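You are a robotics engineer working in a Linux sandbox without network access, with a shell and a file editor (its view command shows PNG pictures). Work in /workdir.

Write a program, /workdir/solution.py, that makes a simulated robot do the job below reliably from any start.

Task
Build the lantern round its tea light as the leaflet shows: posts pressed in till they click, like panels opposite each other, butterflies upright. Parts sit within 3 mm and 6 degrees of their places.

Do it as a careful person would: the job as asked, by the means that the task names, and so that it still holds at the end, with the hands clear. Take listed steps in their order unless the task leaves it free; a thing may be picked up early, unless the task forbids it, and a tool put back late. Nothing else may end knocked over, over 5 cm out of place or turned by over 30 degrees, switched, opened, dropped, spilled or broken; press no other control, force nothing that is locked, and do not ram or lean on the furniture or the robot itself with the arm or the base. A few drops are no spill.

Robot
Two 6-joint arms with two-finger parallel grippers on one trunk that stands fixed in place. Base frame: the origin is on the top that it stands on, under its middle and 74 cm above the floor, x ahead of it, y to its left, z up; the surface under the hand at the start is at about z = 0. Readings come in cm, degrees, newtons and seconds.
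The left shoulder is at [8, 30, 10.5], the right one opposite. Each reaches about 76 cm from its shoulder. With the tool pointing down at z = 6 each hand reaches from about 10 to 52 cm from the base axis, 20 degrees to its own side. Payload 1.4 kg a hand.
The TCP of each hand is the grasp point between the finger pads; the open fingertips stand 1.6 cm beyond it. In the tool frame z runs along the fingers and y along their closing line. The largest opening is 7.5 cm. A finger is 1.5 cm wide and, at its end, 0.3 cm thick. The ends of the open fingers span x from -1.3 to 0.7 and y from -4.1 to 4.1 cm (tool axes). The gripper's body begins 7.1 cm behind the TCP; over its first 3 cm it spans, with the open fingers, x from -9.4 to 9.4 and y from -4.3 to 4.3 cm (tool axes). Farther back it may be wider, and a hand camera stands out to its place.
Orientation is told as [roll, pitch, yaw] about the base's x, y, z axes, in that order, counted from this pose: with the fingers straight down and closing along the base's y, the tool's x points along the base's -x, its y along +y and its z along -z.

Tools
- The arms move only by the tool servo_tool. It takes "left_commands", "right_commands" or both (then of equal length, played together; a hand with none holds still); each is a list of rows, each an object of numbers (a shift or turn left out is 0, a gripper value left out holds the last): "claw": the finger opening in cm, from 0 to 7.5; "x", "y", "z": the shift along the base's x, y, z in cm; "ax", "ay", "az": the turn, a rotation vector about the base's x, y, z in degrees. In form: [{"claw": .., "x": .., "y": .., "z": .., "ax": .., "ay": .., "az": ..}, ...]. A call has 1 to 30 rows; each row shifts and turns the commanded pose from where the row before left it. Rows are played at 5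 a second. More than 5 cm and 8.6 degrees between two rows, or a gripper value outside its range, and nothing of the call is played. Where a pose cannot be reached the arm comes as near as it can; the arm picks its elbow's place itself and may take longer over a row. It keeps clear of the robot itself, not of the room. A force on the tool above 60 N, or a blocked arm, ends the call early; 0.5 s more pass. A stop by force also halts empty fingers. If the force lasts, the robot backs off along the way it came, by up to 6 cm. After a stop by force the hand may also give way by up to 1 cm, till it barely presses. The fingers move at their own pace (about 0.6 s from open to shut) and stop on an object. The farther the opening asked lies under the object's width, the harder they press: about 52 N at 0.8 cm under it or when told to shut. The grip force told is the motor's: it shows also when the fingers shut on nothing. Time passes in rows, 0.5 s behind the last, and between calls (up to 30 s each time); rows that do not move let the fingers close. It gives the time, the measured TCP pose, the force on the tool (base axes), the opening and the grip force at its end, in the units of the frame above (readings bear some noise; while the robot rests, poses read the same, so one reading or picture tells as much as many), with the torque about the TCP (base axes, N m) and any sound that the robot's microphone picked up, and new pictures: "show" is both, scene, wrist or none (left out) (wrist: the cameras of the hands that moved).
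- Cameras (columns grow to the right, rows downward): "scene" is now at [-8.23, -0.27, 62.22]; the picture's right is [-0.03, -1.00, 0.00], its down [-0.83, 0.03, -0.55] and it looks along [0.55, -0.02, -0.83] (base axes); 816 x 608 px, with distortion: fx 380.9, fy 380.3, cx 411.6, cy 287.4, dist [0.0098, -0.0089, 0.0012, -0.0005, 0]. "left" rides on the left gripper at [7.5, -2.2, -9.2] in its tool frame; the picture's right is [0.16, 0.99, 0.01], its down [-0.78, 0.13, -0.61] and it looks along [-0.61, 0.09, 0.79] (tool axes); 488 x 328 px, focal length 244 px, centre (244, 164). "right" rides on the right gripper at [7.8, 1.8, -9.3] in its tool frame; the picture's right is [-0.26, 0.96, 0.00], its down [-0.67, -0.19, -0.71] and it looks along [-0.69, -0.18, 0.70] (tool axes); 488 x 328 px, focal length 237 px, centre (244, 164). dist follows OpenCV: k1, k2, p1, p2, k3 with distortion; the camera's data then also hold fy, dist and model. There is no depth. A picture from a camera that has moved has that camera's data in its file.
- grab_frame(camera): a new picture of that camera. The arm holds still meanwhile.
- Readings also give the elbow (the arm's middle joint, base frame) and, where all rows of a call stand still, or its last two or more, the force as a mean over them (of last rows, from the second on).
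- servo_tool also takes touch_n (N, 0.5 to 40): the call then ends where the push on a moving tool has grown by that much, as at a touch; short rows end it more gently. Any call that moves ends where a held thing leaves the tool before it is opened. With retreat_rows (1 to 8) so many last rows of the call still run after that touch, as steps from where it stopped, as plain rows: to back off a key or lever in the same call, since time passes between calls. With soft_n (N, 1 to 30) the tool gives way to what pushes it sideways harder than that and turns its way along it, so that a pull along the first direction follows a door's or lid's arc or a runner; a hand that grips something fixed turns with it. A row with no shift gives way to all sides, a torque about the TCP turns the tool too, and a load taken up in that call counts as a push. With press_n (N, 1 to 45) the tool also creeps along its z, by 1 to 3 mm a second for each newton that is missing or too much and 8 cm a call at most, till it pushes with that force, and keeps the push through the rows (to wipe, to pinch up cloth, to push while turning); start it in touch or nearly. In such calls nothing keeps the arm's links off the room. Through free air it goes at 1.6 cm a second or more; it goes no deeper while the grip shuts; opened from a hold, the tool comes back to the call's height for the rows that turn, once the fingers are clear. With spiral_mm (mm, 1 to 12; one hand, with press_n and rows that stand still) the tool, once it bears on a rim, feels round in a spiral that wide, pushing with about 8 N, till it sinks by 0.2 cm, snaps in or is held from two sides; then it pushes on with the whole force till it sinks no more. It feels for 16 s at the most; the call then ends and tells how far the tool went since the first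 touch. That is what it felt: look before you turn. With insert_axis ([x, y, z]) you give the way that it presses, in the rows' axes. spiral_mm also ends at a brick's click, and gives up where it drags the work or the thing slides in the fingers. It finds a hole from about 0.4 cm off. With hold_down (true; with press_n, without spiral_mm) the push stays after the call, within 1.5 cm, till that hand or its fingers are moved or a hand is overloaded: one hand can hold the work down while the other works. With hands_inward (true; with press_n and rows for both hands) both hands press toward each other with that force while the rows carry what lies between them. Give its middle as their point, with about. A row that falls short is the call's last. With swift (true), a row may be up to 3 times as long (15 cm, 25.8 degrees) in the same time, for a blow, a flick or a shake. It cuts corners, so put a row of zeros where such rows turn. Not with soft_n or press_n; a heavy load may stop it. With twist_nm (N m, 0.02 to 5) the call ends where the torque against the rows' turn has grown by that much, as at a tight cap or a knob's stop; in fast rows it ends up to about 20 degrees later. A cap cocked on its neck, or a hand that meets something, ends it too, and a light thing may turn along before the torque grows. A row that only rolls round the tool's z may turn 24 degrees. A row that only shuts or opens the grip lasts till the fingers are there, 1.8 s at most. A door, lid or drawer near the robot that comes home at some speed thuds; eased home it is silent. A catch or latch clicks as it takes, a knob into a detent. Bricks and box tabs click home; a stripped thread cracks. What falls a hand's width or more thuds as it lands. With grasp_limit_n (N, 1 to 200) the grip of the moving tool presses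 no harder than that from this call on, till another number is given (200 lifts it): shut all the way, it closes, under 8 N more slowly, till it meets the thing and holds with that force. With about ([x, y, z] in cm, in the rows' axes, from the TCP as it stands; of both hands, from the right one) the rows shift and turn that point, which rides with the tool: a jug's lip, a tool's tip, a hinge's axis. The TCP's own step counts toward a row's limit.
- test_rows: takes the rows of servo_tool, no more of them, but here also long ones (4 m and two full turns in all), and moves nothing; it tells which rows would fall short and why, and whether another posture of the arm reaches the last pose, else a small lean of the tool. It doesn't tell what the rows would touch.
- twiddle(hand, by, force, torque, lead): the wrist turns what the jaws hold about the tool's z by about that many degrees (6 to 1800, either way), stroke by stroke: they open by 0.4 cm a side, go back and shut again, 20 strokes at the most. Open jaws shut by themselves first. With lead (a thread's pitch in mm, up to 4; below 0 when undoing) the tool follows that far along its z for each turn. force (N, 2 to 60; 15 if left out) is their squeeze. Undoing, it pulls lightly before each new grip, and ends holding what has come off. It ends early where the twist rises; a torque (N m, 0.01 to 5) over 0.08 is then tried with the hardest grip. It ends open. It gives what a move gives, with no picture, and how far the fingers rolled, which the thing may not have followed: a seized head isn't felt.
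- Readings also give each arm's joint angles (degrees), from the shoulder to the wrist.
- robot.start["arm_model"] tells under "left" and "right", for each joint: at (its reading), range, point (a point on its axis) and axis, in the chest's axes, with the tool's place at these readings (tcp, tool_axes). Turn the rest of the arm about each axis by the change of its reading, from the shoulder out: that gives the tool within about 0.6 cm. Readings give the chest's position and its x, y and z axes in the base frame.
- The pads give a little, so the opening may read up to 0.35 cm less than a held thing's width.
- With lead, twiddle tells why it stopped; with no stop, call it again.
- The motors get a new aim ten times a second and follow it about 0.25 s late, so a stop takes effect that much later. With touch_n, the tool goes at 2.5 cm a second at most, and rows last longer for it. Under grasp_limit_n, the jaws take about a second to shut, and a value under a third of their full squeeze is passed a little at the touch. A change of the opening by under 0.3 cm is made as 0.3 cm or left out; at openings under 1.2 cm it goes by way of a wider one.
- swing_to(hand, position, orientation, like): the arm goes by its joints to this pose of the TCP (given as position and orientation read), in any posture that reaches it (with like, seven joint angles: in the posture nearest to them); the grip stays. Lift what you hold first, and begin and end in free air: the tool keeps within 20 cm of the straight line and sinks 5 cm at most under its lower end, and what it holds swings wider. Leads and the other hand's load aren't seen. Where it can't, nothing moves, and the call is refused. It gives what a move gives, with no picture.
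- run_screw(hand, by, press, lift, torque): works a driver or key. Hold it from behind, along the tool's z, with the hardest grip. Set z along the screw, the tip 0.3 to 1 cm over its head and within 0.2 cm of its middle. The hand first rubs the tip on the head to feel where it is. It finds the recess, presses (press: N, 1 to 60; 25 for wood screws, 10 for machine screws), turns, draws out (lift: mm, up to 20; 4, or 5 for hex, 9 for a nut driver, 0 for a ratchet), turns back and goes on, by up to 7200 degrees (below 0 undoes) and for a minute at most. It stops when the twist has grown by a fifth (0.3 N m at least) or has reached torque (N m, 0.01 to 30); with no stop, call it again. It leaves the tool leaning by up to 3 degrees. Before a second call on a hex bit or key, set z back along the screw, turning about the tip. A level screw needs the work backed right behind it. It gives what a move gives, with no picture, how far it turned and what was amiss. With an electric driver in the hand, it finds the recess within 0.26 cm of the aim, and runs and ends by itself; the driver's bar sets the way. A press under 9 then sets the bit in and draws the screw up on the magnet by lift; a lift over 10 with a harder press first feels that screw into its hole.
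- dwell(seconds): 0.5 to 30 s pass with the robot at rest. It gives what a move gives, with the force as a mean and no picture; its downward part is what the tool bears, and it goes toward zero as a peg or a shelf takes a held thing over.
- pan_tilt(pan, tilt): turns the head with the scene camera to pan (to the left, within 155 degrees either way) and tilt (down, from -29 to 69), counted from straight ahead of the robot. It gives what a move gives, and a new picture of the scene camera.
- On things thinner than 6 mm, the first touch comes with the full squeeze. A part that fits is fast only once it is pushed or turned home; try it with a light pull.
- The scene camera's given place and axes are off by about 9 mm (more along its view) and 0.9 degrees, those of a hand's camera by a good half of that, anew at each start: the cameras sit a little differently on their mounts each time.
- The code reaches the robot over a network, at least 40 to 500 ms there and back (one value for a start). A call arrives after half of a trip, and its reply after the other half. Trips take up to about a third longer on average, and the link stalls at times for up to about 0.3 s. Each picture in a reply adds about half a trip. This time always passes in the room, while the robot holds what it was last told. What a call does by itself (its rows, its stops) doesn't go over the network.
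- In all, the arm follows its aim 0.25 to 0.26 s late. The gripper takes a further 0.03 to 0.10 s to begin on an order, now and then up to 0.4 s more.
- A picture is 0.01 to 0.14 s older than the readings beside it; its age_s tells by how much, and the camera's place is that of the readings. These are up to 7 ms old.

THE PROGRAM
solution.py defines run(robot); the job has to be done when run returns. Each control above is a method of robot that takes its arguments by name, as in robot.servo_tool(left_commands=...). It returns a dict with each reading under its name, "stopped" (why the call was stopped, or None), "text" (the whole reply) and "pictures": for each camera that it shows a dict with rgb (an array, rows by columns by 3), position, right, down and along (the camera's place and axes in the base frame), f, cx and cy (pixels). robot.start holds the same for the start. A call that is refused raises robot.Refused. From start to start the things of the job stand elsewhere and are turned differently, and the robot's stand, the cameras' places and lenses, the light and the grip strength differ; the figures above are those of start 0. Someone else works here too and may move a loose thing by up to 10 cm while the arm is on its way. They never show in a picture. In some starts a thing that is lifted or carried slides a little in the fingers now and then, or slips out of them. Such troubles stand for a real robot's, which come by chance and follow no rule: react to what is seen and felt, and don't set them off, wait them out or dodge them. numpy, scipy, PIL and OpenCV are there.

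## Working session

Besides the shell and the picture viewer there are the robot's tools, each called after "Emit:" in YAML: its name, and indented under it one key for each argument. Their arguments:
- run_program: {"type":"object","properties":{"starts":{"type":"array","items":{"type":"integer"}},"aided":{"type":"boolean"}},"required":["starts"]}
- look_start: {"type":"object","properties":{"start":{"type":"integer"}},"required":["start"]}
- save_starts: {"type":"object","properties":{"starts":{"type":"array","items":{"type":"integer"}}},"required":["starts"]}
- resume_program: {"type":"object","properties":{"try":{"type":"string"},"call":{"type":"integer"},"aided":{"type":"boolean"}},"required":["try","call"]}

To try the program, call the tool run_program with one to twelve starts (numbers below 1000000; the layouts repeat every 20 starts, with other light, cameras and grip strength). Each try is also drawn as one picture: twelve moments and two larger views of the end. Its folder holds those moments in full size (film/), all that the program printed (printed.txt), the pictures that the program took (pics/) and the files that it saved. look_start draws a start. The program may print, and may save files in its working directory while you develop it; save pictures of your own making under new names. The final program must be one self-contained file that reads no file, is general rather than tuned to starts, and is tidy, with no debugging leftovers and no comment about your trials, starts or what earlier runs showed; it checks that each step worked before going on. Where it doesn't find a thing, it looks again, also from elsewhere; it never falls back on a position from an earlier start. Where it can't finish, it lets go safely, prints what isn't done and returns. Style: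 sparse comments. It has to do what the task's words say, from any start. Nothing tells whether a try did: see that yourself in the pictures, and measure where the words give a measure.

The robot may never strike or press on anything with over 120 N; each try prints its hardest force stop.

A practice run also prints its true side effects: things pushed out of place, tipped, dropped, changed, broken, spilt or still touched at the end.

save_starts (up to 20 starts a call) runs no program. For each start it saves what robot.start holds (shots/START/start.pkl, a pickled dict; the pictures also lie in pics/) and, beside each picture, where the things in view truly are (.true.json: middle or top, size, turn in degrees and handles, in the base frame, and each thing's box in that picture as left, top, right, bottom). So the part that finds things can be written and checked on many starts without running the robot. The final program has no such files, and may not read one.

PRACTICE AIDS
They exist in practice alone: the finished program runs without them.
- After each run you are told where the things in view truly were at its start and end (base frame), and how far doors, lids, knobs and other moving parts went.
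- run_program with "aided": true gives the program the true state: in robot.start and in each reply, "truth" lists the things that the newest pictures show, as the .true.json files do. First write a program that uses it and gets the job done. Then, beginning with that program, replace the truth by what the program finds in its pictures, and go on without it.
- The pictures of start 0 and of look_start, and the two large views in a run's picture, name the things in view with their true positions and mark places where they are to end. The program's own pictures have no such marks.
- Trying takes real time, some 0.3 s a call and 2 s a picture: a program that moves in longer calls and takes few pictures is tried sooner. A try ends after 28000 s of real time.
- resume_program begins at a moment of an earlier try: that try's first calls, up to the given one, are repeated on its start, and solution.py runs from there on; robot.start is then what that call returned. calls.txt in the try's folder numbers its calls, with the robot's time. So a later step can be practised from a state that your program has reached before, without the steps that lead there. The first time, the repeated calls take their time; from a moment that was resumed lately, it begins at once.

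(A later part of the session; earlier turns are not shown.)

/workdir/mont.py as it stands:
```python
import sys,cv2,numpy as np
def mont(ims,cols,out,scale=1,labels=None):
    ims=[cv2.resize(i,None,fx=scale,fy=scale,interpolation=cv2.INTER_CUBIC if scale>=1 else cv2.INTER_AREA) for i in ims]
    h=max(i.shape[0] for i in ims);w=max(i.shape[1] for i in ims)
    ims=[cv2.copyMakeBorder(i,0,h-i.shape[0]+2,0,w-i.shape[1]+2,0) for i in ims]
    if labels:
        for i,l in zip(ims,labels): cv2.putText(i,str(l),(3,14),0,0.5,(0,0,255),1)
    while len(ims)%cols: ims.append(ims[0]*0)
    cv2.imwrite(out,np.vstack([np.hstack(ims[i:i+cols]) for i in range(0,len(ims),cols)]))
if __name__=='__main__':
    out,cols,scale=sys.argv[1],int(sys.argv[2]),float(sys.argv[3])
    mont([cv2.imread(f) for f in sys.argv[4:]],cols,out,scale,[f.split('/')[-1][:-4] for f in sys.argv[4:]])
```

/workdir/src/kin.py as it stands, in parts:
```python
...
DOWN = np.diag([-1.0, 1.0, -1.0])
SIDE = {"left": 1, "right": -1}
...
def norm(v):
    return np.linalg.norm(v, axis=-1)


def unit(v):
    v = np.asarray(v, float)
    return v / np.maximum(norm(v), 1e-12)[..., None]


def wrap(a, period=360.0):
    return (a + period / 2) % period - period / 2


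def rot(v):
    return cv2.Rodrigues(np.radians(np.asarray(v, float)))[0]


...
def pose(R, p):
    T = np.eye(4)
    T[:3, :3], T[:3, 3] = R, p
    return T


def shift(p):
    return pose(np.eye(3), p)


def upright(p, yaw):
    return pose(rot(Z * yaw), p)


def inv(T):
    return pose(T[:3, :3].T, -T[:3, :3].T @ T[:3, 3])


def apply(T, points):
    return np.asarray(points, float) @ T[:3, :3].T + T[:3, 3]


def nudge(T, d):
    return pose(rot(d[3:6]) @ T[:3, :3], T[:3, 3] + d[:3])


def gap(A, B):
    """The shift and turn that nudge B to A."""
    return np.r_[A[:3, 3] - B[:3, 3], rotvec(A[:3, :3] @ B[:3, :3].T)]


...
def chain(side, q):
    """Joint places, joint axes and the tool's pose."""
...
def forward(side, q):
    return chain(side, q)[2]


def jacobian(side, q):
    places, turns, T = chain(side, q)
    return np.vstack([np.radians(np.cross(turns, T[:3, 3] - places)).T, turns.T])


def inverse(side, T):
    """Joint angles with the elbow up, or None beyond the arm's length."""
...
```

```bash
cd /workdir; cat > t2.py <<'E'
exec(open('src/kin.py').read())
import pickle
def read_pose(r,h):
    return pose(Rotation.from_euler('xyz',r[h+'_orientation'],degrees=True).as_matrix()@DOWN,r[h+'_position'])
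np.set_printoptions(linewidth=200,suppress=True,precision=2)
for s in (0,7):
    L=pickle.load(open(f'runs/004_start{s}/log.pkl','rb'))
    for j in range(6):
        seg=L[26+13*j:27+13*j+13]
        qc=np.array([l[1] for l in seg]);qm=np.array([inverse(1,read_pose(l[2],'left')) for l in seg])
        if j==0: print('cmd',qc[:,j]-qc[0,j])
        print(j,'  ',qm[:,j]-qc[0,j],'others',np.abs(np.delete(qm-qm[0],j,1)).max().round(2))
E
python3 t2.py
```

```text
cmd [0.  1.  2.  3.  2.6 2.2 1.8 1.4 1.  0.6 0.5 0.4 0.3 0. ]
0    [0.73 1.09 1.7  2.41 2.49 2.14 2.11 1.78 1.8  1.42 1.25 1.08 1.08 0.62] others 0.46
1    [0.66 0.66 1.23 2.31 2.29 2.28 2.23 2.25 2.28 1.68 1.67 1.67 1.67 1.02] others 0.4
2    [-0.4   0.46  1.24  2.23  2.21  2.24  2.23  2.22  1.71  1.39  1.27  1.27  1.07  0.99] others 0.38
3    [-0.25  0.36  1.26  2.32  2.41  2.34  2.31  2.09  1.95  1.68  1.53  1.47  1.42  0.92] others 0.52
4    [-0.57  0.01  0.9   1.86  1.94  1.94  1.93  1.85  1.85  1.18  1.12  1.12  1.13  0.36] others 0.76
5    [-0.38  0.32  0.92  1.91  2.02  1.96  1.93  1.86  1.3   1.06  1.06  1.06  0.6   0.51] others 0.21
cmd [0.  1.  2.  3.  2.6 2.2 1.8 1.4 1.  0.6 0.5 0.4 0.3 0. ]
0    [0.   1.15 2.07 3.05 2.93 2.7  2.52 2.26 1.55 1.26 1.13 1.05 1.1  0.67] others 0.55
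1    [0.84 0.78 1.32 2.32 2.33 2.29 2.29 2.18 2.18 1.58 1.57 1.58 1.58 0.85] others 0.4
2    [-0.61  0.63  1.    2.63  2.62  2.69  2.66  2.65  1.79  1.78  1.32  1.29  1.13  0.96] others 0.42
3    [0.21 0.26 0.98 2.45 2.64 2.64 2.64 2.65 1.64 1.55 1.55 1.21 1.21 1.1 ] others 0.35
4    [0.49 0.73 1.69 2.56 2.56 2.51 2.53 1.97 1.88 1.38 1.38 1.39 0.94 0.95] others 0.86
5    [0.61 0.7  1.78 2.85 2.83 2.86 2.78 2.15 2.05 1.67 1.38 1.21 1.07 0.87] others 0.4
```

```bash
cd /workdir; cat >> t2.py <<'E'
print()
L=pickle.load(open(f'runs/004_start0/log.pkl','rb'))
q0=L[26][1]
for l in L[26:27+13*3]:
    r=l[2];qm=inverse(1,read_pose(r,'left'))
    J=jacobian(1,qm); J=np.vstack([np.degrees(J[:3])/100,J[3:]])
    tau=J.T@np.r_[r['left_force'],r['left_moment']]
    print((l[1]-q0)[:3],qm-q0,tau)
E
python3 t2.py | tail -40
```

```text
[0. 0. 0.] [ 0.73  0.6  -0.41 -0.65 -0.92 -0.67] [ 0.27 -0.21 -1.15 -0.82 -0.08  0.13]
[1. 0. 0.] [ 1.09  0.65 -0.45 -0.56 -0.81 -0.28] [ 0.32 -0.19 -0.96 -0.71 -0.15  0.11]
[2. 0. 0.] [ 1.7   0.64 -0.46 -0.53 -0.54 -0.32] [ 0.09 -0.15 -0.58 -0.42 -0.02  0.06]
[3. 0. 0.] [ 2.41  0.69 -0.49 -0.4  -0.56 -0.27] [-0.18 -0.1  -0.37 -0.25  0.16 -0.03]
[2.6 0.  0. ] [ 2.49  0.7  -0.52 -0.39 -0.56 -0.29] [ 0.14 -0.16 -0.71 -0.49 -0.01  0.02]
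[2.2 0.  0. ] [ 2.14  0.69 -0.47 -0.46 -0.57 -0.34] [ 0.26 -0.05 -0.5  -0.42 -0.09  0.05]
[1.8 0.  0. ] [ 2.11  0.69 -0.49 -0.45 -0.57 -0.38] [ 0.28 -0.18 -0.73 -0.51 -0.15  0.12]
[1.4 0.  0. ] [ 1.78  0.71 -0.53 -0.28 -0.59 -0.36] [ 0.12 -0.06 -0.32 -0.27 -0.1   0.08]
[1. 0. 0.] [ 1.8   0.68 -0.49 -0.3  -0.5  -0.24] [ 0.4   0.07 -0.46 -0.47 -0.25  0.07]
[0.6 0.  0. ] [ 1.42  0.72 -0.51 -0.32 -0.5  -0.21] [ 0.48 -0.15 -0.54 -0.35 -0.3   0.06]
[0.5 0.  0. ] [ 1.25  0.64 -0.43 -0.35 -0.5  -0.3 ] [ 0.53 -0.   -0.37 -0.31 -0.34  0.04]
[0.4 0.  0. ] [ 1.08  0.67 -0.43 -0.36 -0.5  -0.26] [ 0.18 -0.03 -0.36 -0.34 -0.09  0.05]
[0.3 0.  0. ] [ 1.08  0.67 -0.43 -0.36 -0.5  -0.26] [ 0.17 -0.07 -0.62 -0.47 -0.09  0.07]
[0. 0. 0.] [ 0.62  0.66 -0.45 -0.36 -0.51 -0.32] [ 0.15 -0.08 -0.4  -0.31 -0.1   0.06]
[0. 1. 0.] [ 0.34  0.66 -0.37 -0.41 -0.59 -0.41] [ 0.04 -0.13  0.21  0.32 -0.12 -0.03]
[0. 2. 0.] [ 0.26  1.23 -0.25 -0.53 -0.62 -0.5 ] [ 0.14 -0.13  0.19  0.27 -0.16  0.01]
[0. 3. 0.] [ 0.22  2.31 -0.29 -0.48 -0.64 -0.48] [ 0.17  0.11  0.4   0.21 -0.25  0.03]
[0.  2.6 0. ] [ 0.25  2.29 -0.29 -0.44 -0.63 -0.44] [ 0.12  0.05  0.33  0.23 -0.2  -0.  ]
[0.  2.2 0. ] [ 0.22  2.28 -0.31 -0.44 -0.64 -0.48] [ 0.01 -0.    0.24  0.21 -0.08 -0.01]
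[0.  1.8 0. ] [ 0.24  2.23 -0.3  -0.45 -0.56 -0.46] [ 0.13  0.01 -0.2  -0.24 -0.12  0.07]
[0.  1.4 0. ] [ 0.29  2.25 -0.32 -0.43 -0.56 -0.41] [ 0.12 -0.01 -0.44 -0.45 -0.05  0.04]
[0. 1. 0.] [ 0.25  2.28 -0.39 -0.36 -0.55 -0.34] [ 0.45  0.06 -0.21 -0.28 -0.28  0.05]
[0.  0.6 0. ] [ 0.3   1.68 -0.34 -0.44 -0.54 -0.39] [ 0.31 -0.09 -0.56 -0.45 -0.2   0.08]
[0.  0.5 0. ] [ 0.28  1.67 -0.35 -0.42 -0.54 -0.41] [ 0.33  0.14 -0.07 -0.19 -0.26  0.08]
[0.  0.4 0. ] [ 0.28  1.67 -0.35 -0.42 -0.54 -0.41] [ 0.24 -0.06 -0.5  -0.42 -0.14  0.08]
[0.  0.3 0. ] [ 0.28  1.67 -0.35 -0.42 -0.54 -0.41] [ 0.45  0.05 -0.56 -0.56 -0.24  0.08]
[ 0. -0.  0.] [ 0.24  1.02 -0.4  -0.38 -0.57 -0.38] [ 0.14 -0.04 -0.54 -0.46 -0.05  0.1 ]
[ 0. -0.  1.] [ 0.26  0.71  0.46 -0.39 -0.52 -0.37] [ 0.34 -0.2  -0.72 -0.46 -0.14  0.08]
[ 0. -0.  2.] [ 0.27  0.64  1.24 -0.42 -0.61 -0.35] [ 0.16 -0.21 -0.95 -0.66 -0.02  0.12]
[ 0. -0.  3.] [ 0.34  0.66  2.23 -0.34 -0.62 -0.34] [ 0.32  0.02 -0.73 -0.64 -0.17  0.09]
[ 0.  -0.   2.6] [ 0.31  0.66  2.21 -0.33 -0.62 -0.38] [ 0.28 -0.06 -0.46 -0.33 -0.18  0.06]
[ 0.  -0.   2.2] [ 0.01  0.65  2.24 -0.36 -0.62 -0.38] [ 0.59  0.03 -0.16 -0.17 -0.46  0.08]
[ 0.  -0.   1.8] [ 0.03  0.64  2.23 -0.32 -0.62 -0.36] [ 0.09  0.45  0.37 -0.14 -0.19  0.08]
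[ 0.  -0.   1.4] [ 0.01  0.65  2.22 -0.33 -0.62 -0.38] [ 0.06  0.55  0.69 -0.04 -0.17  0.03]
[ 0. -0.  1.] [ 0.11  0.77  1.71 -0.21 -0.59 -0.36] [-0.05  0.34  0.76  0.28 -0.1  -0.02]
[ 0.  -0.   0.6] [ 0.22  0.73  1.39 -0.21 -0.53 -0.25] [ 0.17  0.48  0.95  0.32 -0.3  -0.02]
[ 0.  -0.   0.5] [ 0.21  0.77  1.27 -0.13 -0.53 -0.26] [-0.17  0.16  0.34  0.08  0.06 -0.01]
[ 0.  -0.   0.4] [ 0.21  0.77  1.27 -0.13 -0.53 -0.26] [ 0.06  0.41  0.67  0.13 -0.18 -0.02]
[ 0.  -0.   0.3] [ 0.08  0.8   1.07 -0.21 -0.57 -0.38] [-0.1   0.19  0.64  0.32 -0.1  -0.01]
[ 0. -0. -0.] [ 0.02  0.78  0.99 -0.25 -0.55 -0.38] [ 0.22  0.38  0.38 -0.05 -0.26  0.02]
```

```bash
cd /workdir; cat > t3.py <<'E'
exec(open('src/kin.py').read())
import pickle
from mont import mont
ims=[]
for s,k in ((0,30),(3,5),(3,-5),(17,6),(17,-7),(7,7)):
    L=pickle.load(open(f'runs/004_start{s}/log.pkl','rb'))
    L=[l for l in L[1:-1] if l[2].get('pictures')]
    h,_,r=L[k];p=r['pictures'][h]
    g=p['rgb'].astype(np.float32).mean(2);g=np.log(g+10)
    b=cv2.GaussianBlur(g,(0,0),1.0)
    xx=cv2.Sobel(b,cv2.CV_32F,2,0)/4;yy=cv2.Sobel(b,cv2.CV_32F,0,2)/4;xy=cv2.Sobel(b,cv2.CV_32F,1,1)/4
    e=-((xx+yy)/2-np.hypot((xx-yy)/2,xy))
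    ims+=[p['rgb'][...,::-1],cv2.cvtColor(np.clip(e*10000,0,255).astype(np.uint8),cv2.COLOR_GRAY2BGR)]
mont(ims,4,'v/a.png',0.9)
E
python3 t3.py
```

```text
(no output)
```

View /workdir/v/a.png

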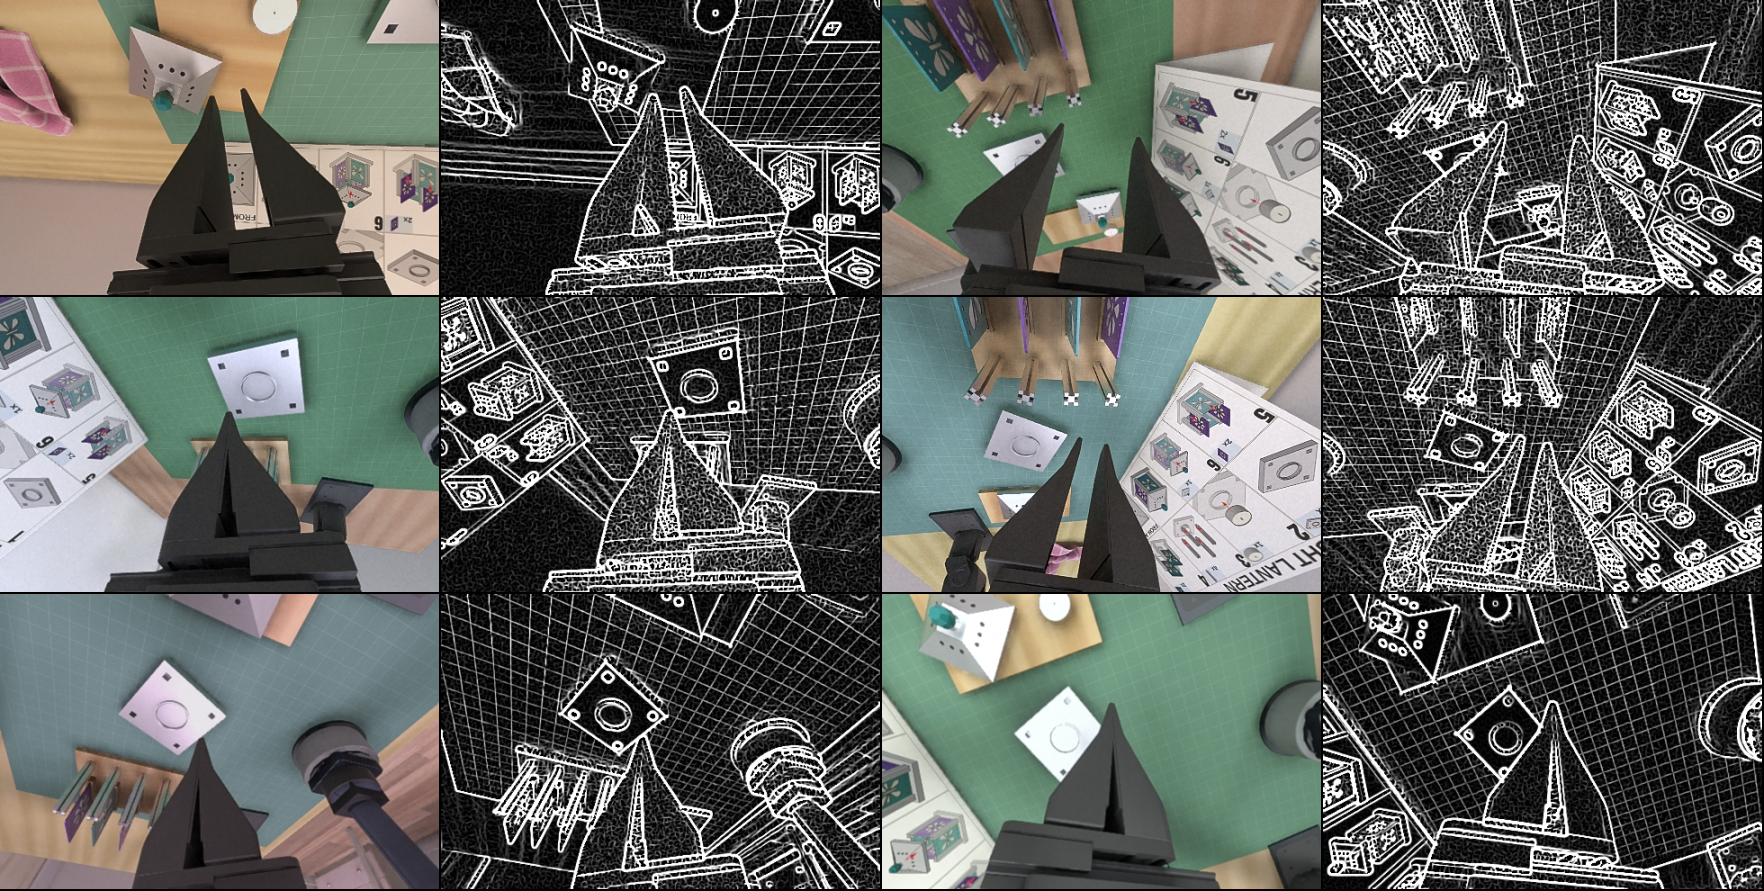

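```bash
cd /workdir; cat > src/view.py <<'E'
# ---------------------------------------------------------------- pictures


def blur(image, sigma):
    return cv2.GaussianBlur(image, (0, 0), sigma)


def grow(mask, pixels):
    kernel = cv2.getStructuringElement(cv2.MORPH_ELLIPSE, (2 * abs(pixels) + 1,) * 2)
    return (cv2.dilate if pixels > 0 else cv2.erode)(mask.astype(np.uint8), kernel) > 0


def sample(image, uv):
    flat = np.nan_to_num(uv.reshape(-1, 2)).astype(np.float32)
    n = len(flat)
    flat = np.vstack([flat, np.zeros((-n % 256 + 256, 2), np.float32)]).reshape(-1, 256, 2)
    out = cv2.remap(image, flat, None, cv2.INTER_LINEAR, borderMode=cv2.BORDER_REPLICATE)
    return out.reshape((-1,) + image.shape[2:])[:n].reshape(uv.shape[:-1] + image.shape[2:])


class View:
    """A picture with its camera's pose T (axes: right, down, along)."""

    def __init__(self, picture):
        self.rgb = np.ascontiguousarray(picture["rgb"])
        self.h, self.w = self.rgb.shape[:2]
        self.f = picture["f"]
        self.K = np.array([[self.f, 0, picture["cx"] - 0.5],
                           [0, picture.get("fy", self.f), picture["cy"] - 0.5], [0, 0, 1]])
        self.dist = np.array(picture.get("dist", np.zeros(5)), float)
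        u, _, vt = np.linalg.svd(np.array([picture[k] for k in ("right", "down", "along")]).T)
        self.told = pose(u @ vt, picture["position"])
        self.T = self.told
        self.log = np.log(self.rgb.astype(np.float32) + 10)
        soft = blur(self.log, 0.8)
        self.light = soft.mean(2)
        self.tint = np.dstack([soft[..., 1] - soft[..., 0], soft[..., 1] - soft[..., 2]])

    @property
    def eye(self):
        return self.T[:3, 3]

    def project(self, points):
        c = (points - self.eye) @ self.T[:3, :3]
        xy = c[..., :2] / np.maximum(c[..., 2:], 0.1)
        if self.dist.any():
            k1, k2, p1, p2, k3 = self.dist
            x, y = np.clip(xy[..., 0], -2, 2), np.clip(xy[..., 1], -2, 2)
            r = np.minimum(x * x + y * y, 3)
            xy = xy * (1 + r * (k1 + r * (k2 + r * k3)))[..., None] + np.stack(
                [2 * p1 * x * y + p2 * (r + 2 * x * x), p1 * (r + 2 * y * y) + 2 * p2 * x * y], -1)
        return xy * self.K[[0, 1], [0, 1]] + self.K[:2, 2]

    def bearings(self, uv):
        uv = np.asarray(uv, float)
        xy = cv2.undistortPoints(uv.reshape(-1, 1, 2), self.K, self.dist).reshape(uv.shape)
        return unit(np.concatenate([xy, np.ones_like(xy[..., :1])], -1))

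    def on_level(self, uv, z):
        d = self.bearings(uv) @ self.T[:3, :3].T
        return self.eye + d * (z - self.eye[2]) / np.minimum(d[..., 2:], -1e-3)

    def inside(self, uv, margin=2):
        return ((uv >= margin) & (uv <= np.array([self.w, self.h]) - 1 - margin)).all(-1)


def commonest(tints):
    counts, ea, eb = np.histogram2d(*tints.T, bins=100, range=[[-1.5, 1.5]] * 2)
    i, j = np.unravel_index(np.argmax(blur(counts, 1.0)), counts.shape)
    return np.array([ea[i], eb[j]]) + 0.015


class Grid:
    """The lines of the cutting mat in one picture; they tell where its camera truly is."""

    def __init__(self, view):
        self.view = view
        self.rays = self.normals = np.zeros((0, 3))
        view.mat = np.zeros((view.h, view.w), bool)
        tint = blur(view.tint, 1.2)
        v, u = np.mgrid[0:view.h:4, 0:view.w:4]
        ground = view.on_level(np.dstack([u, v]), 0.0)
        green = (norm(ground - [25, 0, 0]) < 32) & (tint[v, u, 0] > 0.08) & (tint[v, u, 0] < 0.95)
        green &= view.light[v, u] > np.log(62)
        if green.sum() < 100:
            return
        view.mat_tint = commonest(tint[v, u][green])
        view.mat = norm(tint - view.mat_tint) < 0.09 + 0.1 * view.mat_tint[0]
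        g = blur(view.log.mean(2), 0.9)
        gx, gy, xx, yy, xy = (cv2.Sobel(g, cv2.CV_32F, *o) / s for o, s in
                              (((1, 0), 8), ((0, 1), 8), ((2, 0), 4), ((0, 2), 4), ((1, 1), 4)))
        angle = 0.5 * np.arctan2(-2 * blur(xy, 1.5), blur(yy - xx, 1.5))
        nx, ny = np.cos(angle), np.sin(angle)
        curve = -(xx * nx * nx + 2 * xy * nx * ny + yy * ny * ny)
        step = (gx * nx + gy * ny) / np.maximum(curve, 1e-6)
        ridge = grow(view.mat, -2) & (curve > 0.003) & (curve < 0.09) & (np.abs(step) < 0.55)
        ridge[:2], ridge[-2:], ridge[:, :2], ridge[:, -2:] = False, False, False, False
        if ridge.sum() < 150:
            return
        strength = np.hypot(2 * blur(xy, 1.5), blur(yy - xx, 1.5)) * curve
        v, u = np.nonzero(ridge & (strength > np.percentile(strength[ridge], 35)))
        n = np.stack([nx[v, u], ny[v, u]], 1)
        uv = np.stack([u, v], 1) + n * step[v, u, None]
        self.rays = view.bearings(uv)
        self.normals = unit(np.cross(self.rays, view.bearings(uv + n[:, ::-1] * [1, -1])))

    def level(self, R):
        """Turns the camera's axes R (in the mat's frame) till the lines run along x and y."""
        for width in (0.15, 0.12, 0.1, 0.08, 0.06, 0.05, 0.05, 0.05):
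            n = self.normals @ R.T
            along = np.eye(3)[np.argmin(np.abs(n[:, :2]), 1)]
            r = (n * along).sum(1)
            w = np.exp(-0.5 * (r / width) ** 2) * (self.rays @ R[2] < -0.4)
            J = np.cross(n, along)
            R = rot(np.degrees(np.linalg.solve((J.T * w) @ J + np.eye(3), -1.5 * (J.T * w) @ r))) @ R
        return R

    def crossings(self, T):
        d = self.rays @ T[:3, :3].T
        keep = d[:, 2] < -0.35
        d, n = d[keep], self.normals[keep] @ T[:3, :3].T
        axis = np.argmax(np.abs(n[:, :2]), 1)
        keep = np.abs(n[:, :2]).min(1) < 0.25 * np.abs(n[:, :2]).max(1)
        d, axis = d[keep], axis[keep]
        far = -T[2, 3] / d[:, 2]
        return d, axis, far, T[axis, 3] + far * d[np.arange(len(d)), axis]

    def lock(self, T, pitch, stretch, turns=(0.0,)):
        """The height, heading and phase near T at which the lines fall in step."""
        best = (-1.0, T)
        scales = np.exp(np.arange(-stretch, stretch, 0.006))
        for turn in turns:
            R = rot(Z * turn) @ T[:3, :3]
            d, axis, _, u = self.crossings(pose(R, [0, 0, T[2, 3]]))
            every = max(1, len(u) // 2000)
            d, axis, u = d[::every], axis[::every], u[::every]
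            waves = np.exp(2j * np.pi / pitch * np.outer(scales, u)) * d[:, 2] ** 2
            sums = np.stack([waves[:, axis == k].sum(1) for k in (0, 1)], 1)
            k = np.argmax(np.abs(sums).sum(1))
            if np.abs(sums[k]).sum() > best[0]:
                xy = T[:2, 3] + wrap(-np.angle(sums[k]) * pitch / (2 * np.pi) - T[:2, 3], pitch)
                best = (np.abs(sums[k]).sum(), pose(R, np.r_[xy, T[2, 3] * scales[k]]))
        return best[1]

    def refine(self, T, pitch):
        """The pose that puts the lines on the lattice, its information and the share that fits."""
        for width in (2.5, 2.0, 1.5, 1.2, 1.0, 0.8, 0.6, 0.5, 0.5):
            d, axis, far, u = self.crossings(T)
            m = np.eye(3)[axis]
            m[:, 2] = -d[np.arange(len(d)), axis] / d[:, 2]
            pixels = self.view.f / (far * norm(m))
            r = wrap(u, pitch) * pixels
            J = np.hstack([m, np.radians(far[:, None] * np.cross(d, m))]) * pixels[:, None]
            w = np.exp(-0.5 * (r / np.minimum(width, 0.17 * pitch * pixels)) ** 2) * (pitch * pixels > 5)
            H = (J.T * w) @ J
            T = nudge(T, np.linalg.solve(H + np.eye(6), -(J.T * w) @ r))
        wide = pitch * pixels > 5
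        hits = (np.abs(r) < 0.6) - 1.2 / (pitch * pixels)
        share = min(hits[wide & (axis == k)].sum() / ((wide & (axis == k)).sum() + 60) for k in (0, 1))
        return T, H, share

    def locate(self, T, pitch, stretch=0.12):
        """The camera's pose in the mat's frame, begun from T, with its information; or None."""
        if len(self.rays) < 100:
            return None
        found = self.refine(self.lock(T, pitch, 0.04), pitch)
        if found[2] < 0.6:
            levelled = pose(self.level(T[:3, :3]), T[:3, 3])
            other = self.refine(self.lock(levelled, pitch, stretch, (-1.2, -0.6, 0, 0.6, 1.2)), pitch)
            found = max(found, self.refine(other[0], pitch), key=lambda f: f[2])
        found[0][:2, 3] = T[:2, 3] + wrap(found[0][:2, 3] - T[:2, 3], pitch)
        return found if found[2] > 0.35 else None

    def heading(self):
        n = self.normals @ self.view.T[:3, :3].T
        return np.degrees(np.angle(np.exp(4j * np.arctan2(n[:, 1], n[:, 0])).sum())) / 4


E
cat > t4.py <<'E'
exec(open('src/kin.py').read()+open('src/view.py').read())
import pickle,json,time
np.set_printoptions(linewidth=200,suppress=True,precision=2)
for s in range(20):
    if s==18: continue
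    d=pickle.load(open(f'shots/{s}/start.pkl','rb'))
    Tr=json.load(open(f'shots/{s}/pics/000_scene.true.json'))['things']
    z0=Tr[0]['foot_top_z'][0]
    t0=time.time()
    v=View(d['pictures']['scene']);g=Grid(v)
    M=upright([0,0,z0],g.heading())
    f=g.locate(inv(M)@v.T,2.0,0.3)
    print(s,v.mat_tint,len(g.rays),round(g.heading(),1),None if f is None else (gap(M@f[0],v.T),round(f[2],2)),round(time.time()-t0,2),v.dist)
E
python3 t4.py
```

```text
0 [0.26 0.08] 10087 -3.0 (array([-0.4 ,  0.72,  0.08, -0.36, -0.3 ,  0.55]), np.float64(0.62)) 0.1 [ 0.01 -0.01  0.   -0.    0.  ]
1 [0.31 0.26] 7323 10.9 (array([ 0.26,  0.79, -0.31, -0.  , -0.3 , -2.45]), np.float64(0.57)) 0.15 [-0.06  0.01  0.   -0.    0.  ]
2 [0.19 0.16] 7238 1.9 (array([ 0.29, -0.34, -0.48, -1.54,  0.29,  0.67]), np.float64(0.81)) 0.07 [-0.02 -0.02 -0.    0.    0.  ]
3 [0.37 0.22] 5069 12.3 (array([-0.77, -0.11, -0.68,  0.2 , -0.11, -1.25]), np.float64(0.75)) 0.07 [-0.01  0.01  0.   -0.    0.  ]
4 [0.34 0.08] 8970 -8.3 (array([ 0.82,  0.83, -1.07,  0.22, -0.28,  1.27]), np.float64(0.78)) 0.08 [-0.02  0.01 -0.   -0.    0.  ]
5 [0.19 0.19] 10350 -8.5 (array([ 0.52,  0.79, -0.91,  0.73, -0.08, -0.78]), np.float64(0.64)) 0.08 [-0.01  0.   -0.    0.    0.  ]
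6 [0.26 0.13] 10896 -11.5 (array([ 0.05,  0.6 , -0.17,  0.32,  0.26,  1.19]), np.float64(0.73)) 0.08 [ 0.01  0.01 -0.    0.    0.  ]
7 [0.22 0.16] 7384 -7.7 (array([-1.01, -0.54,  0.5 , -0.09,  0.05, -0.2 ]), np.float64(0.63)) 0.08 [-0.03  0.01 -0.   -0.    0.  ]
8 [0.31 0.26] 9849 -1.1 (array([ 0.33,  0.09,  1.78,  0.7 , -0.16, -1.15]), np.float64(0.78)) 0.08 [ 0.01 -0.   -0.    0.    0.  ]
9 [0.26 0.1 ] 6135 -4.3 (array([-0.28,  0.1 ,  0.35,  0.28,  0.54, -0.96]), np.float64(0.81)) 0.08 [-0.02  0.   -0.   -0.    0.  ]
10 [0.43 0.31] 6237 -6.3 (array([ 0.92, -0.65, -0.28, -0.14,  0.57, -0.71]), np.float64(0.8)) 0.08 [-0.01  0.    0.    0.    0.  ]
11 [0.22 0.26] 10680 9.9 (array([ 0.58, -0.12,  1.47, -0.1 , -0.13, -1.64]), np.float64(0.73)) 0.09 [-0.03  0.01 -0.   -0.    0.  ]
12 [0.34 0.16] 6628 5.2 (array([ 0.43, -0.72,  0.24,  0.57, -0.48, -1.89]), np.float64(0.74)) 0.08 [-0.02  0.01 -0.    0.    0.  ]
13 [0.26 0.22] 5168 11.9 (array([-0.45, -1.06,  1.33, -0.46,  0.48, -1.22]), np.float64(0.8)) 0.08 [ 0.01 -0.01 -0.   -0.    0.  ]
14 [0.31 0.16] 9360 10.6 (array([-0.94,  0.82,  0.84, -0.89, -0.54, -1.3 ]), np.float64(0.82)) 0.09 [-0.04  0.01  0.   -0.    0.  ]
15 [0.34 0.34] 5190 5.5 (array([-0.76, -0.22, -1.82, -0.32, -1.09, -1.19]), np.float64(0.81)) 0.07 [-0.03 -0.    0.   -0.    0.  ]
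16 [0.34 0.22] 6205 -3.7 (array([-0.68,  0.54,  1.1 , -0.28, -0.56, -0.36]), np.float64(0.56)) 0.16 [-0.02  0.02  0.    0.    0.  ]
17 [0.22 0.01] 14256 -6.1 (array([ 0.72, -0.49, -1.01, -0.13, -0.54,  1.08]), np.float64(0.63)) 0.09 [-0.02 -0.01  0.    0.    0.  ]
19 [0.34 0.08] 10811 -8.2 (array([ 1.05,  0.81,  0.03,  0.84,  0.4 , -0.84]), np.float64(0.75)) 0.09 [-0.05  0.   -0.   -0.    0.  ]
```

```bash
cd /workdir; cat > t5.py <<'E'
exec(open('src/kin.py').read()+open('src/view.py').read())
import pickle,json,time
np.set_printoptions(linewidth=200,suppress=True,precision=2)
def read_pose(r,h):
    return pose(Rotation.from_euler('xyz',r[h+'_orientation'],degrees=True).as_matrix()@DOWN,r[h+'_position'])
D={}
for s in (0,3,7,17):
    L=pickle.load(open(f'runs/004_start{s}/log.pkl','rb'))
    d=L[0][2];z0=d['truth'][0]['foot_top_z'][0]
    v=View(d['pictures']['scene']);g=Grid(v)
    M=upright([0,0,z0],g.heading())
    for h,qc,r in L[1:-1]:
        if not r.get('pictures'): continue
        v=View(r['pictures'][h]);g=Grid(v)
        f=g.locate(inv(M)@v.T,2.0,0.15)
        q=inverse(SIDE[h],read_pose(r,h))
        if s==0 and h=='left': print(h,len(g.rays),q.round(0),None if f is None else (gap(M@f[0],v.T),round(float(f[2]),2),np.sqrt(np.diag(np.linalg.inv(f[1]))).round(3)[[0,2,3,5]]))
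        if f is None: print('fail',s,h,len(g.rays)); continue
        D.setdefault((s,h),[]).append(dict(q=q,qc=qc,T=M@f[0],H=f[1],M=M,mount=inv(read_pose(r,h))@v.told,share=f[2],pic=r['pictures'][h],open=r[h+'_opening']))
pickle.dump(D,open('v/D.pkl','wb'))
for k,d in D.items(): print(k,np.sort([x['share'] for x in d])[:8])
E
python3 t5.py | sed 's/array//g'
```

```text
left 1098 [-3.  6. 90. 80. 89. -3.] (([ 0.71, -0.24,  0.04, -0.79,  3.31, -1.36]), 0.62, ([0.09, 0.1 , 0.15, 0.07]))
left 5362 [ 58.  -4. 109.  81. 108. -80.] (([-0.04,  0.13, -0.25,  3.66,  2.33, -0.98]), 0.74, ([0.02, 0.01, 0.03, 0.02]))
left 3187 [26. -0. 92. 76. 87. 26.] (([ 0.88,  0.27, -0.16,  2.16,  2.71, -1.56]), 0.77, ([0.04, 0.03, 0.05, 0.04]))
left 8363 [38. 20. 79. 79. 68. 87.] (([-0.44,  0.28, -0.66,  2.34,  1.85, -1.14]), 0.81, ([0.02, 0.01, 0.03, 0.01]))
left 6423 [ 44.   8.  84.  79.  97. -57.] (([-0.3 ,  0.41, -0.11,  3.17,  2.83, -1.16]), 0.73, ([0.02, 0.01, 0.03, 0.01]))
left 4508 [ 49.  -5. 107.  56.  85.   0.] (([-0.35,  0.83, -0.28,  3.82,  1.57, -1.19]), 0.74, ([0.02, 0.02, 0.04, 0.02]))
left 3708 [33.  5. 87. 74. 87. 23.] (([-0.93,  0.48, -0.11,  2.47,  2.59, -1.58]), 0.75, ([0.03, 0.03, 0.04, 0.03]))
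left 4651 [26. 13. 88. 74. 76. 54.] (([-0.85,  0.27, -0.23,  1.79,  2.59, -1.53]), 0.83, ([0.02, 0.01, 0.03, 0.01]))
left 6994 [ 50.  -3. 104.  63.  86. -59.] (([-0.37,  0.54, -0.24,  3.47,  1.94, -1.11]), 0.74, ([0.01, 0.01, 0.03, 0.02]))
left 5536 [ 36. -10. 106.  72.  75. -99.] (([-0.75,  0.18, -0.67,  2.47,  2.2 , -1.25]), 0.72, ([0.02, 0.01, 0.04, 0.02]))
left 4073 [ 52.  18.  77.  80. 114.  46.] (([-0.55,  1.02, -0.2 ,  4.03,  2.4 , -1.04]), 0.78, ([0.02, 0.03, 0.04, 0.03]))
left 4834 [47.  7. 82. 79. 85. 63.] (([-0.61,  0.53, -0.68,  3.5 ,  1.98, -1.62]), 0.76, ([0.03, 0.02, 0.05, 0.02]))
left 4261 [ 36.  -3.  95.  78.  75. -25.] (([-0.68,  0.37,  0.04,  2.51,  2.26, -1.39]), 0.74, ([0.03, 0.03, 0.05, 0.02]))
left 3562 [ 30.  -4. 105.  73.  93.  46.] (([ 0.98,  0.29, -0.21,  2.08,  3.15, -1.67]), 0.76, ([0.02, 0.01, 0.07, 0.02]))
left 4460 [ 37. -25. 117.  69.  77. -50.] (([-0.7 ,  0.44, -0.29,  2.73,  2.13, -0.98]), 0.74, ([0.02, 0.03, 0.05, 0.03]))
left 5232 [ 43.   6.  91.  82.  76. -29.] (([-0.35,  0.47,  0.14,  2.4 ,  1.87, -1.24]), 0.76, ([0.02, 0.02, 0.04, 0.02]))
left 4032 [ 34. -12. 107.  69.  77. -17.] (([-0.75,  0.39, -0.08,  2.62,  2.3 , -1.51]), 0.75, ([0.02, 0.02, 0.04, 0.02]))
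left 5179 [ 65.   4.  96.  72. 106.  13.] (([-0.04,  0.84,  0.08,  4.54,  1.46, -1.35]), 0.73, ([0.02, 0.02, 0.04, 0.02]))
left 5672 [37. 17. 80. 77. 76. 65.] (([-0.74,  0.32, -0.47,  2.55,  2.1 , -1.54]), 0.76, ([0.03, 0.01, 0.05, 0.01]))
left 2102 [ 46.  -2. 102.  82. 115.  68.] (([-0.76,  0.85, -0.29,  3.06,  3.12, -1.03]), 0.62, ([0.03, 0.06, 0.14, 0.05]))
left 4254 [ 39.  17.  82.  81. 102.  -6.] (([-0.54,  0.39,  0.35,  2.64,  2.78, -1.31]), 0.74, ([0.03, 0.02, 0.03, 0.03]))
left 7188 [ 72.  -1.  93.  79.  98. -29.] (([ 0.05,  0.56,  0.06,  4.72,  0.64, -1.13]), 0.78, ([0.01, 0.01, 0.03, 0.01]))
left 6918 [ 34.  -1. 102.  78.  69.  46.] (([-0.61,  0.21, -0.14,  1.88,  2.1 , -1.46]), 0.76, ([0.02, 0.01, 0.04, 0.01]))
left 3302 [ 54.  -0. 101.  70. 108.  46.] (([-0.48,  0.95, -0.34,  4.09,  2.57, -1.1 ]), 0.69, ([0.02, 0.04, 0.05, 0.03]))
left 2539 [ 48.  -6. 104.  77. 115.  52.] (([-0.84,  0.78, -0.28,  3.79,  2.93, -1.39]), 0.64, ([0.03, 0.06, 0.09, 0.05]))
fail 0 right 4329
fail 3 left 5521
fail 7 left 2590
fail 7 right 5836
fail 17 left 5786
fail 17 left 4508
fail 17 right 5806
fail 17 right 6063
fail 17 right 5162
fail 17 right 4082
fail 17 right 4498
(0, 'left') [0.62 0.62 0.64 0.69 0.72 0.73 0.73 0.74]
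(0, 'right') [0.76 0.77 0.78 0.78 0.78 0.78 0.79 0.79]
(3, 'left') [0.53 0.57 0.6  0.61 0.63 0.64 0.64 0.65]
(3, 'right') [0.52 0.61 0.63 0.64 0.64 0.66 0.66 0.67]
(7, 'left') [0.46 0.62 0.67 0.7  0.71 0.72 0.73 0.73]
(7, 'right') [0.43 0.73 0.75 0.75 0.76 0.77 0.77 0.77]
(17, 'left') [0.51 0.56 0.59 0.6  0.6  0.61 0.62 0.63]
(17, 'right') [0.76 0.77 0.79 0.79 0.79 0.8  0.8  0.8 ]
```

```bash
cd /workdir; cat > t6.py <<'E'
exec(open('src/kin.py').read()+open('src/view.py').read())
import pickle,json,time,sys
np.set_printoptions(linewidth=200,suppress=True,precision=2)
D=pickle.load(open('v/D.pkl','rb'))
def grav(side,q):
    P,A,T=chain(side,q)
    pts=[(1,1.3,(P[1]+P[2])/2),(2,1.0,(P[2]+P[3])/2),(3,0.45,(P[3]+P[4])/2),(4,0.4,apply(T,[-4.4,0,-14])),(5,0.7,apply(T,[-2,0,-9]))]
    return np.array([sum(A[j]@np.cross((c-P[j])/100,-9.81*m*Z) for k,m,c in pts if k>=j) for j in range(6)])
for (s,h),obs in D.items():
    side=SIDE[h]
    for o in obs: o['g']=grav(side,o['q']); o['s']=np.tanh((o['qc']-o['q'])/0.2)
    def pred(x,o):
        q=o['q']+x[:6]+x[15:21]*o['g']+x[21:27]*o['s']
        return shift(x[12:15])@forward(side,q)@nudge(o['mount'],x[6:12])
    def err(x):
        e=np.array([gap(o['T'],pred(x,o)) for o in obs]);R=obs[0]['M'][:3,:3]
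        m=e[:,:3]@R;m[:,:2]=wrap(m[:,:2],2.0);e[:,:3]=m@R.T
        return e
    for name,cs,bs in (('off',1e-4,1e-4),('off+g',1,1e-4),('all',1,1)):
        sig=np.r_[[3]*6,[0.4]*3,[0.5]*3,1,1,0.1,[cs]*6,[bs]*6]
        best=None
        for x0 in ([0,0],[1,0],[0,1],[1,1]):
            x=np.zeros(27);x[12:14]=x0
            x=least_squares(lambda x:np.r_[(err(x)[:,2:]/0.1).ravel(),(x-np.r_[np.zeros(12),x0,np.zeros(13)])/sig],x).x
            r=least_squares(lambda x:np.r_[(err(x)/0.1).ravel(),x/sig],x,loss='soft_l1')
            if best is None or r.cost<best.cost: best=r
        x=best.x;e=err(x)
        print(s,h,name,e.std(0))
    print('    off',x[:6],'mount',x[6:12],'z',x[14].round(2),'\n    comp',x[15:21],'back',x[21:27])
print(np.array([o['g'] for o in obs]).mean(0),np.array([o['g'] for o in obs]).std(0))
E
time python3 t6.py
```

```text
0 left off [0.08 0.06 0.07 0.31 0.19 0.2 ]
0 left off+g [0.08 0.06 0.07 0.29 0.15 0.16]
0 left all [0.06 0.04 0.06 0.28 0.13 0.07]
    off [-0.8  -0.61  0.59  2.81  0.32 -2.14] mount [-0.   -0.09  0.13 -0.02 -0.02  0.08] z -0.05 
    comp [-0.    0.06  0.12  0.54  0.18  0.15] back [-0.16 -0.13 -0.02 -0.04 -0.08 -0.09]
0 right off [0.06 0.05 0.06 0.18 0.16 0.21]
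0 right off+g [0.07 0.04 0.04 0.09 0.12 0.19]
0 right all [0.04 0.03 0.02 0.06 0.08 0.07]
    off [ 0.29 -0.63 -0.88 -0.4   0.44  3.76] mount [-1.08 -0.35  0.4   0.38  0.09  0.14] z -0.0 
    comp [-0.    0.06  0.16  0.44  0.69  0.34] back [-0.19 -0.02 -0.01  0.   -0.13 -0.08]
3 left off [0.08 0.07 0.04 0.26 0.14 0.2 ]
3 left off+g [0.08 0.07 0.04 0.22 0.11 0.15]
3 left all [0.07 0.05 0.04 0.2  0.09 0.08]
    off [ 1.56 -0.72 -0.    1.14  2.53  0.59] mount [ 0.12  0.06 -0.64  0.    0.1  -0.04] z -0.07 
    comp [-0.    0.05  0.14  0.62  0.12  0.06] back [-0.18 -0.1  -0.02  0.04 -0.1  -0.09]
3 right off [0.07 0.07 0.09 0.32 0.24 0.23]
3 right off+g [0.07 0.06 0.08 0.29 0.22 0.21]
3 right all [0.05 0.04 0.08 0.22 0.24 0.1 ]
    off [-1.64 -0.22 -1.86 -0.1  -0.45 -1.6 ] mount [-0.32  0.51 -0.64  0.11  0.7  -0.16] z -0.01 
    comp [-0.    0.07  0.41 -0.09  0.26  0.4 ] back [-0.16 -0.06 -0.05 -0.09 -0.18 -0.09]
7 left off [0.18 0.14 0.19 0.36 0.4  0.28]
7 left off+g [0.18 0.13 0.18 0.31 0.35 0.24]
7 left all [0.16 0.14 0.18 0.33 0.32 0.11]
    off [ 1.16 -0.26 -1.41  2.29  1.87  0.57] mount [-0.26 -0.2   0.03  0.33  0.36  0.05] z -0.05 
    comp [0.   0.08 0.33 0.25 0.55 0.23] back [-0.16 -0.14 -0.12 -0.12 -0.11 -0.19]
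7 right off [0.14 0.08 0.11 0.34 0.71 0.28]
7 right off+g [0.14 0.08 0.11 0.31 0.71 0.28]
7 right all [0.13 0.06 0.11 0.27 0.67 0.12]
    off [ 0.56 -0.45 -1.22 -3.06  5.1   2.13] mount [-0.31  0.22  0.73 -0.05 -0.49 -0.03] z -0.04 
    comp [ 0.    0.03  0.23  0.18  0.01 -0.74] back [-0.1   0.01 -0.02 -0.06 -0.25 -0.23]
17 left off [0.08 0.05 0.08 0.31 0.15 0.21]
17 left off+g [0.09 0.05 0.08 0.3  0.13 0.17]
17 left all [0.07 0.04 0.08 0.24 0.11 0.09]
    off [-1.3   0.16 -0.83 -2.36 -0.17 -2.02] mount [ 0.32 -0.4   0.1  -0.24  0.03  0.14] z 0.02 
    comp [ 0.    0.03  0.15  0.53 -0.2  -0.32] back [-0.16 -0.04 -0.05  0.05 -0.15 -0.13]
17 right off [0.08 0.06 0.07 0.38 0.15 0.28]
17 right off+g [0.07 0.05 0.07 0.37 0.15 0.2 ]
17 right all [0.05 0.04 0.08 0.32 0.12 0.14]
    off [ 1.15 -0.06 -0.76 -0.17  1.37 -4.03] mount [ 0.1   0.73 -0.31  0.21 -0.07 -0.2 ] z -0.0 
    comp [ 0.    0.03  0.29  0.24  0.3  -0.08] back [-0.2   0.01 -0.04 -0.03 -0.16 -0.13]
[ 0.    4.71  5.21  0.18 -0.06 -0.  ] [0.   1.39 0.2  0.19 0.16 0.02]
real	2m13.859s
user	2m13.879s
sys	0m0.084s
```

```bash
cd /workdir; cat > plot.py <<'E'
import numpy as np,cv2
def scatter(x,y,title='',w=300,h=200,cols=None):
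    im=np.full((h,w,3),255,np.uint8);x=np.asarray(x,float);y=np.asarray(y,float)
    x0,x1,y0,y1=x.min(),x.max()+1e-9,y.min(),y.max()+1e-9
    for i,(a,b) in enumerate(zip(x,y)): cv2.circle(im,(int(10+(a-x0)/(x1-x0)*(w-20)),int(h-10-(b-y0)/(y1-y0)*(h-40))),2,(200,0,0) if cols is None or cols[i] else (0,0,255),-1)
    cv2.putText(im,title,(3,11),0,0.4,(0,0,0),1);cv2.putText(im,f'x {x0:.2f}..{x1:.2f} y {y0:.2f}..{y1:.2f}',(3,24),0,0.4,(0,0,0),1)
    return im
E
cat > t7.py <<'E'
exec(open('t6.py').read().split('for (s,h),obs in')[0])
from plot import scatter
from mont import mont
ims=[]
for (s,h),obs in D.items():
    side=SIDE[h];R=obs[0]['M'][:3,:3]
    for o in obs: o['g']=grav(side,o['q']); o['s']=np.tanh((o['qc']-o['q'])/0.2)
    x=np.zeros(15);dq=np.zeros((len(obs),6))
    def pred(x,o,d): return shift(x[12:15])@forward(side,o['q']+x[:6]+d)@nudge(o['mount'],x[6:12])
    def feat(o): return np.hstack([np.diag(o['g']),np.diag(o['s']),np.diag(np.tanh(o['g']/0.05))])
    def err(y):
        e=np.array([gap(o['T'],pred(y,o,feat(o)@y[15:])) for o in obs])
        m=e[:,:3]@R;m[:,:2]=wrap(m[:,:2],2.0);e[:,:3]=m@R.T
        return e
    sig=np.r_[[3]*6,[0.4]*3,[0.5]*3,1,1,0.1,[.5]*18]
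    y=np.zeros(33)
    for it in range(8):
        e=err(y)
        if it in(0,2): J=np.array([np.array([gap(pred(y+d,o,feat(o)@(y+d)[15:]),pred(y,o,feat(o)@y[15:])) for o in obs]).ravel()/1e-3 for d in np.eye(33)*1e-3]).T
        if it==2:
            m=np.angle(np.exp(1j*np.pi*(e[:,:3]@R)[:,:2]).mean(0))/np.pi; y[12:14]+=R[:2,:2]@m;e=err(y)
        w=(np.ones_like(e)*([0,0,1,1,1,1] if it<2 else 1)/(0.01+(e**2 if it>2 else 0))).ravel()
        y+=np.linalg.solve((J.T*w)@J+np.diag(sig**-2),(J.T*w)@e.ravel()-y/sig**2)
    e=err(y);print(s,h,e.std(0),'comp',y[16:21],'fr',y[21:27],'bl',y[30:33])
    dq=np.array([inverse(side,shift(-y[12:15])@nudge(pred(y,o,feat(o)@y[15:]),ee)@inv(nudge(o['mount'],y[6:12])))-o['q'] for o,ee in zip(obs,e)])
    G=np.array([o['g'] for o in obs]);Q=np.array([o['q'] for o in obs]);S=np.array([o['s'] for o in obs])
    if s in (7,17) or (s,h)==(0,'left'): ims+=[scatter((G if j in(1,3,4) else Q)[:,j],dq[:,j],f'{s} {h} j{j}',250,150,cols=S[:,j]>0) for j in range(6)]
mont(ims,6,'v/a.png')
E
time python3 t7.py
```

```text
0 left [0.06 0.04 0.05 0.28 0.12 0.07] comp [ 0.05  0.11  0.11  0.25 -0.  ] fr [-0.16 -0.14 -0.01 -0.04 -0.08 -0.08] bl [ 0.12 -0.03  0.04]
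0 right [0.04 0.03 0.03 0.06 0.08 0.07] comp [ 0.06  0.12  0.17  0.52 -0.  ] fr [-0.19 -0.04 -0.02 -0.01 -0.14 -0.08] bl [0.07 0.03 0.04]
3 left [0.07 0.05 0.04 0.2  0.09 0.08] comp [ 0.05  0.14  0.38 -0.01  0.01] fr [-0.18 -0.1  -0.03  0.06 -0.09 -0.08] bl [0.08 0.02 0.03]
3 right [0.05 0.04 0.08 0.21 0.25 0.11] comp [ 0.08  0.14 -0.41  0.19  0.  ] fr [-0.15 -0.09 -0.06 -0.09 -0.17 -0.08] bl [0.14 0.03 0.03]
7 left [0.16 0.14 0.18 0.34 0.33 0.11] comp [0.06 0.22 0.23 0.16 0.  ] fr [-0.16 -0.15 -0.12 -0.1  -0.1  -0.19] bl [0.05 0.09 0.03]
7 right [0.13 0.07 0.11 0.3  0.66 0.11] comp [ 0.05  0.21 -0.   -0.11 -0.01] fr [-0.1   0.02 -0.02 -0.02 -0.26 -0.23] bl [ 0.08  0.12 -0.14]
17 left [0.05 0.03 0.09 0.24 0.13 0.09] comp [ 0.02  0.13 -0.11 -0.03 -0.01] fr [-0.17 -0.03 -0.03  0.05 -0.13 -0.13] bl [ 0.13 -0.05 -0.05]
17 right [0.05 0.04 0.08 0.32 0.12 0.14] comp [ 0.02  0.08 -0.16  0.51 -0.  ] fr [-0.19 -0.01 -0.04 -0.05 -0.14 -0.13] bl [ 0.16 -0.06 -0.01]
real	0m4.100s
user	0m3.919s
sys	0m0.201s
```

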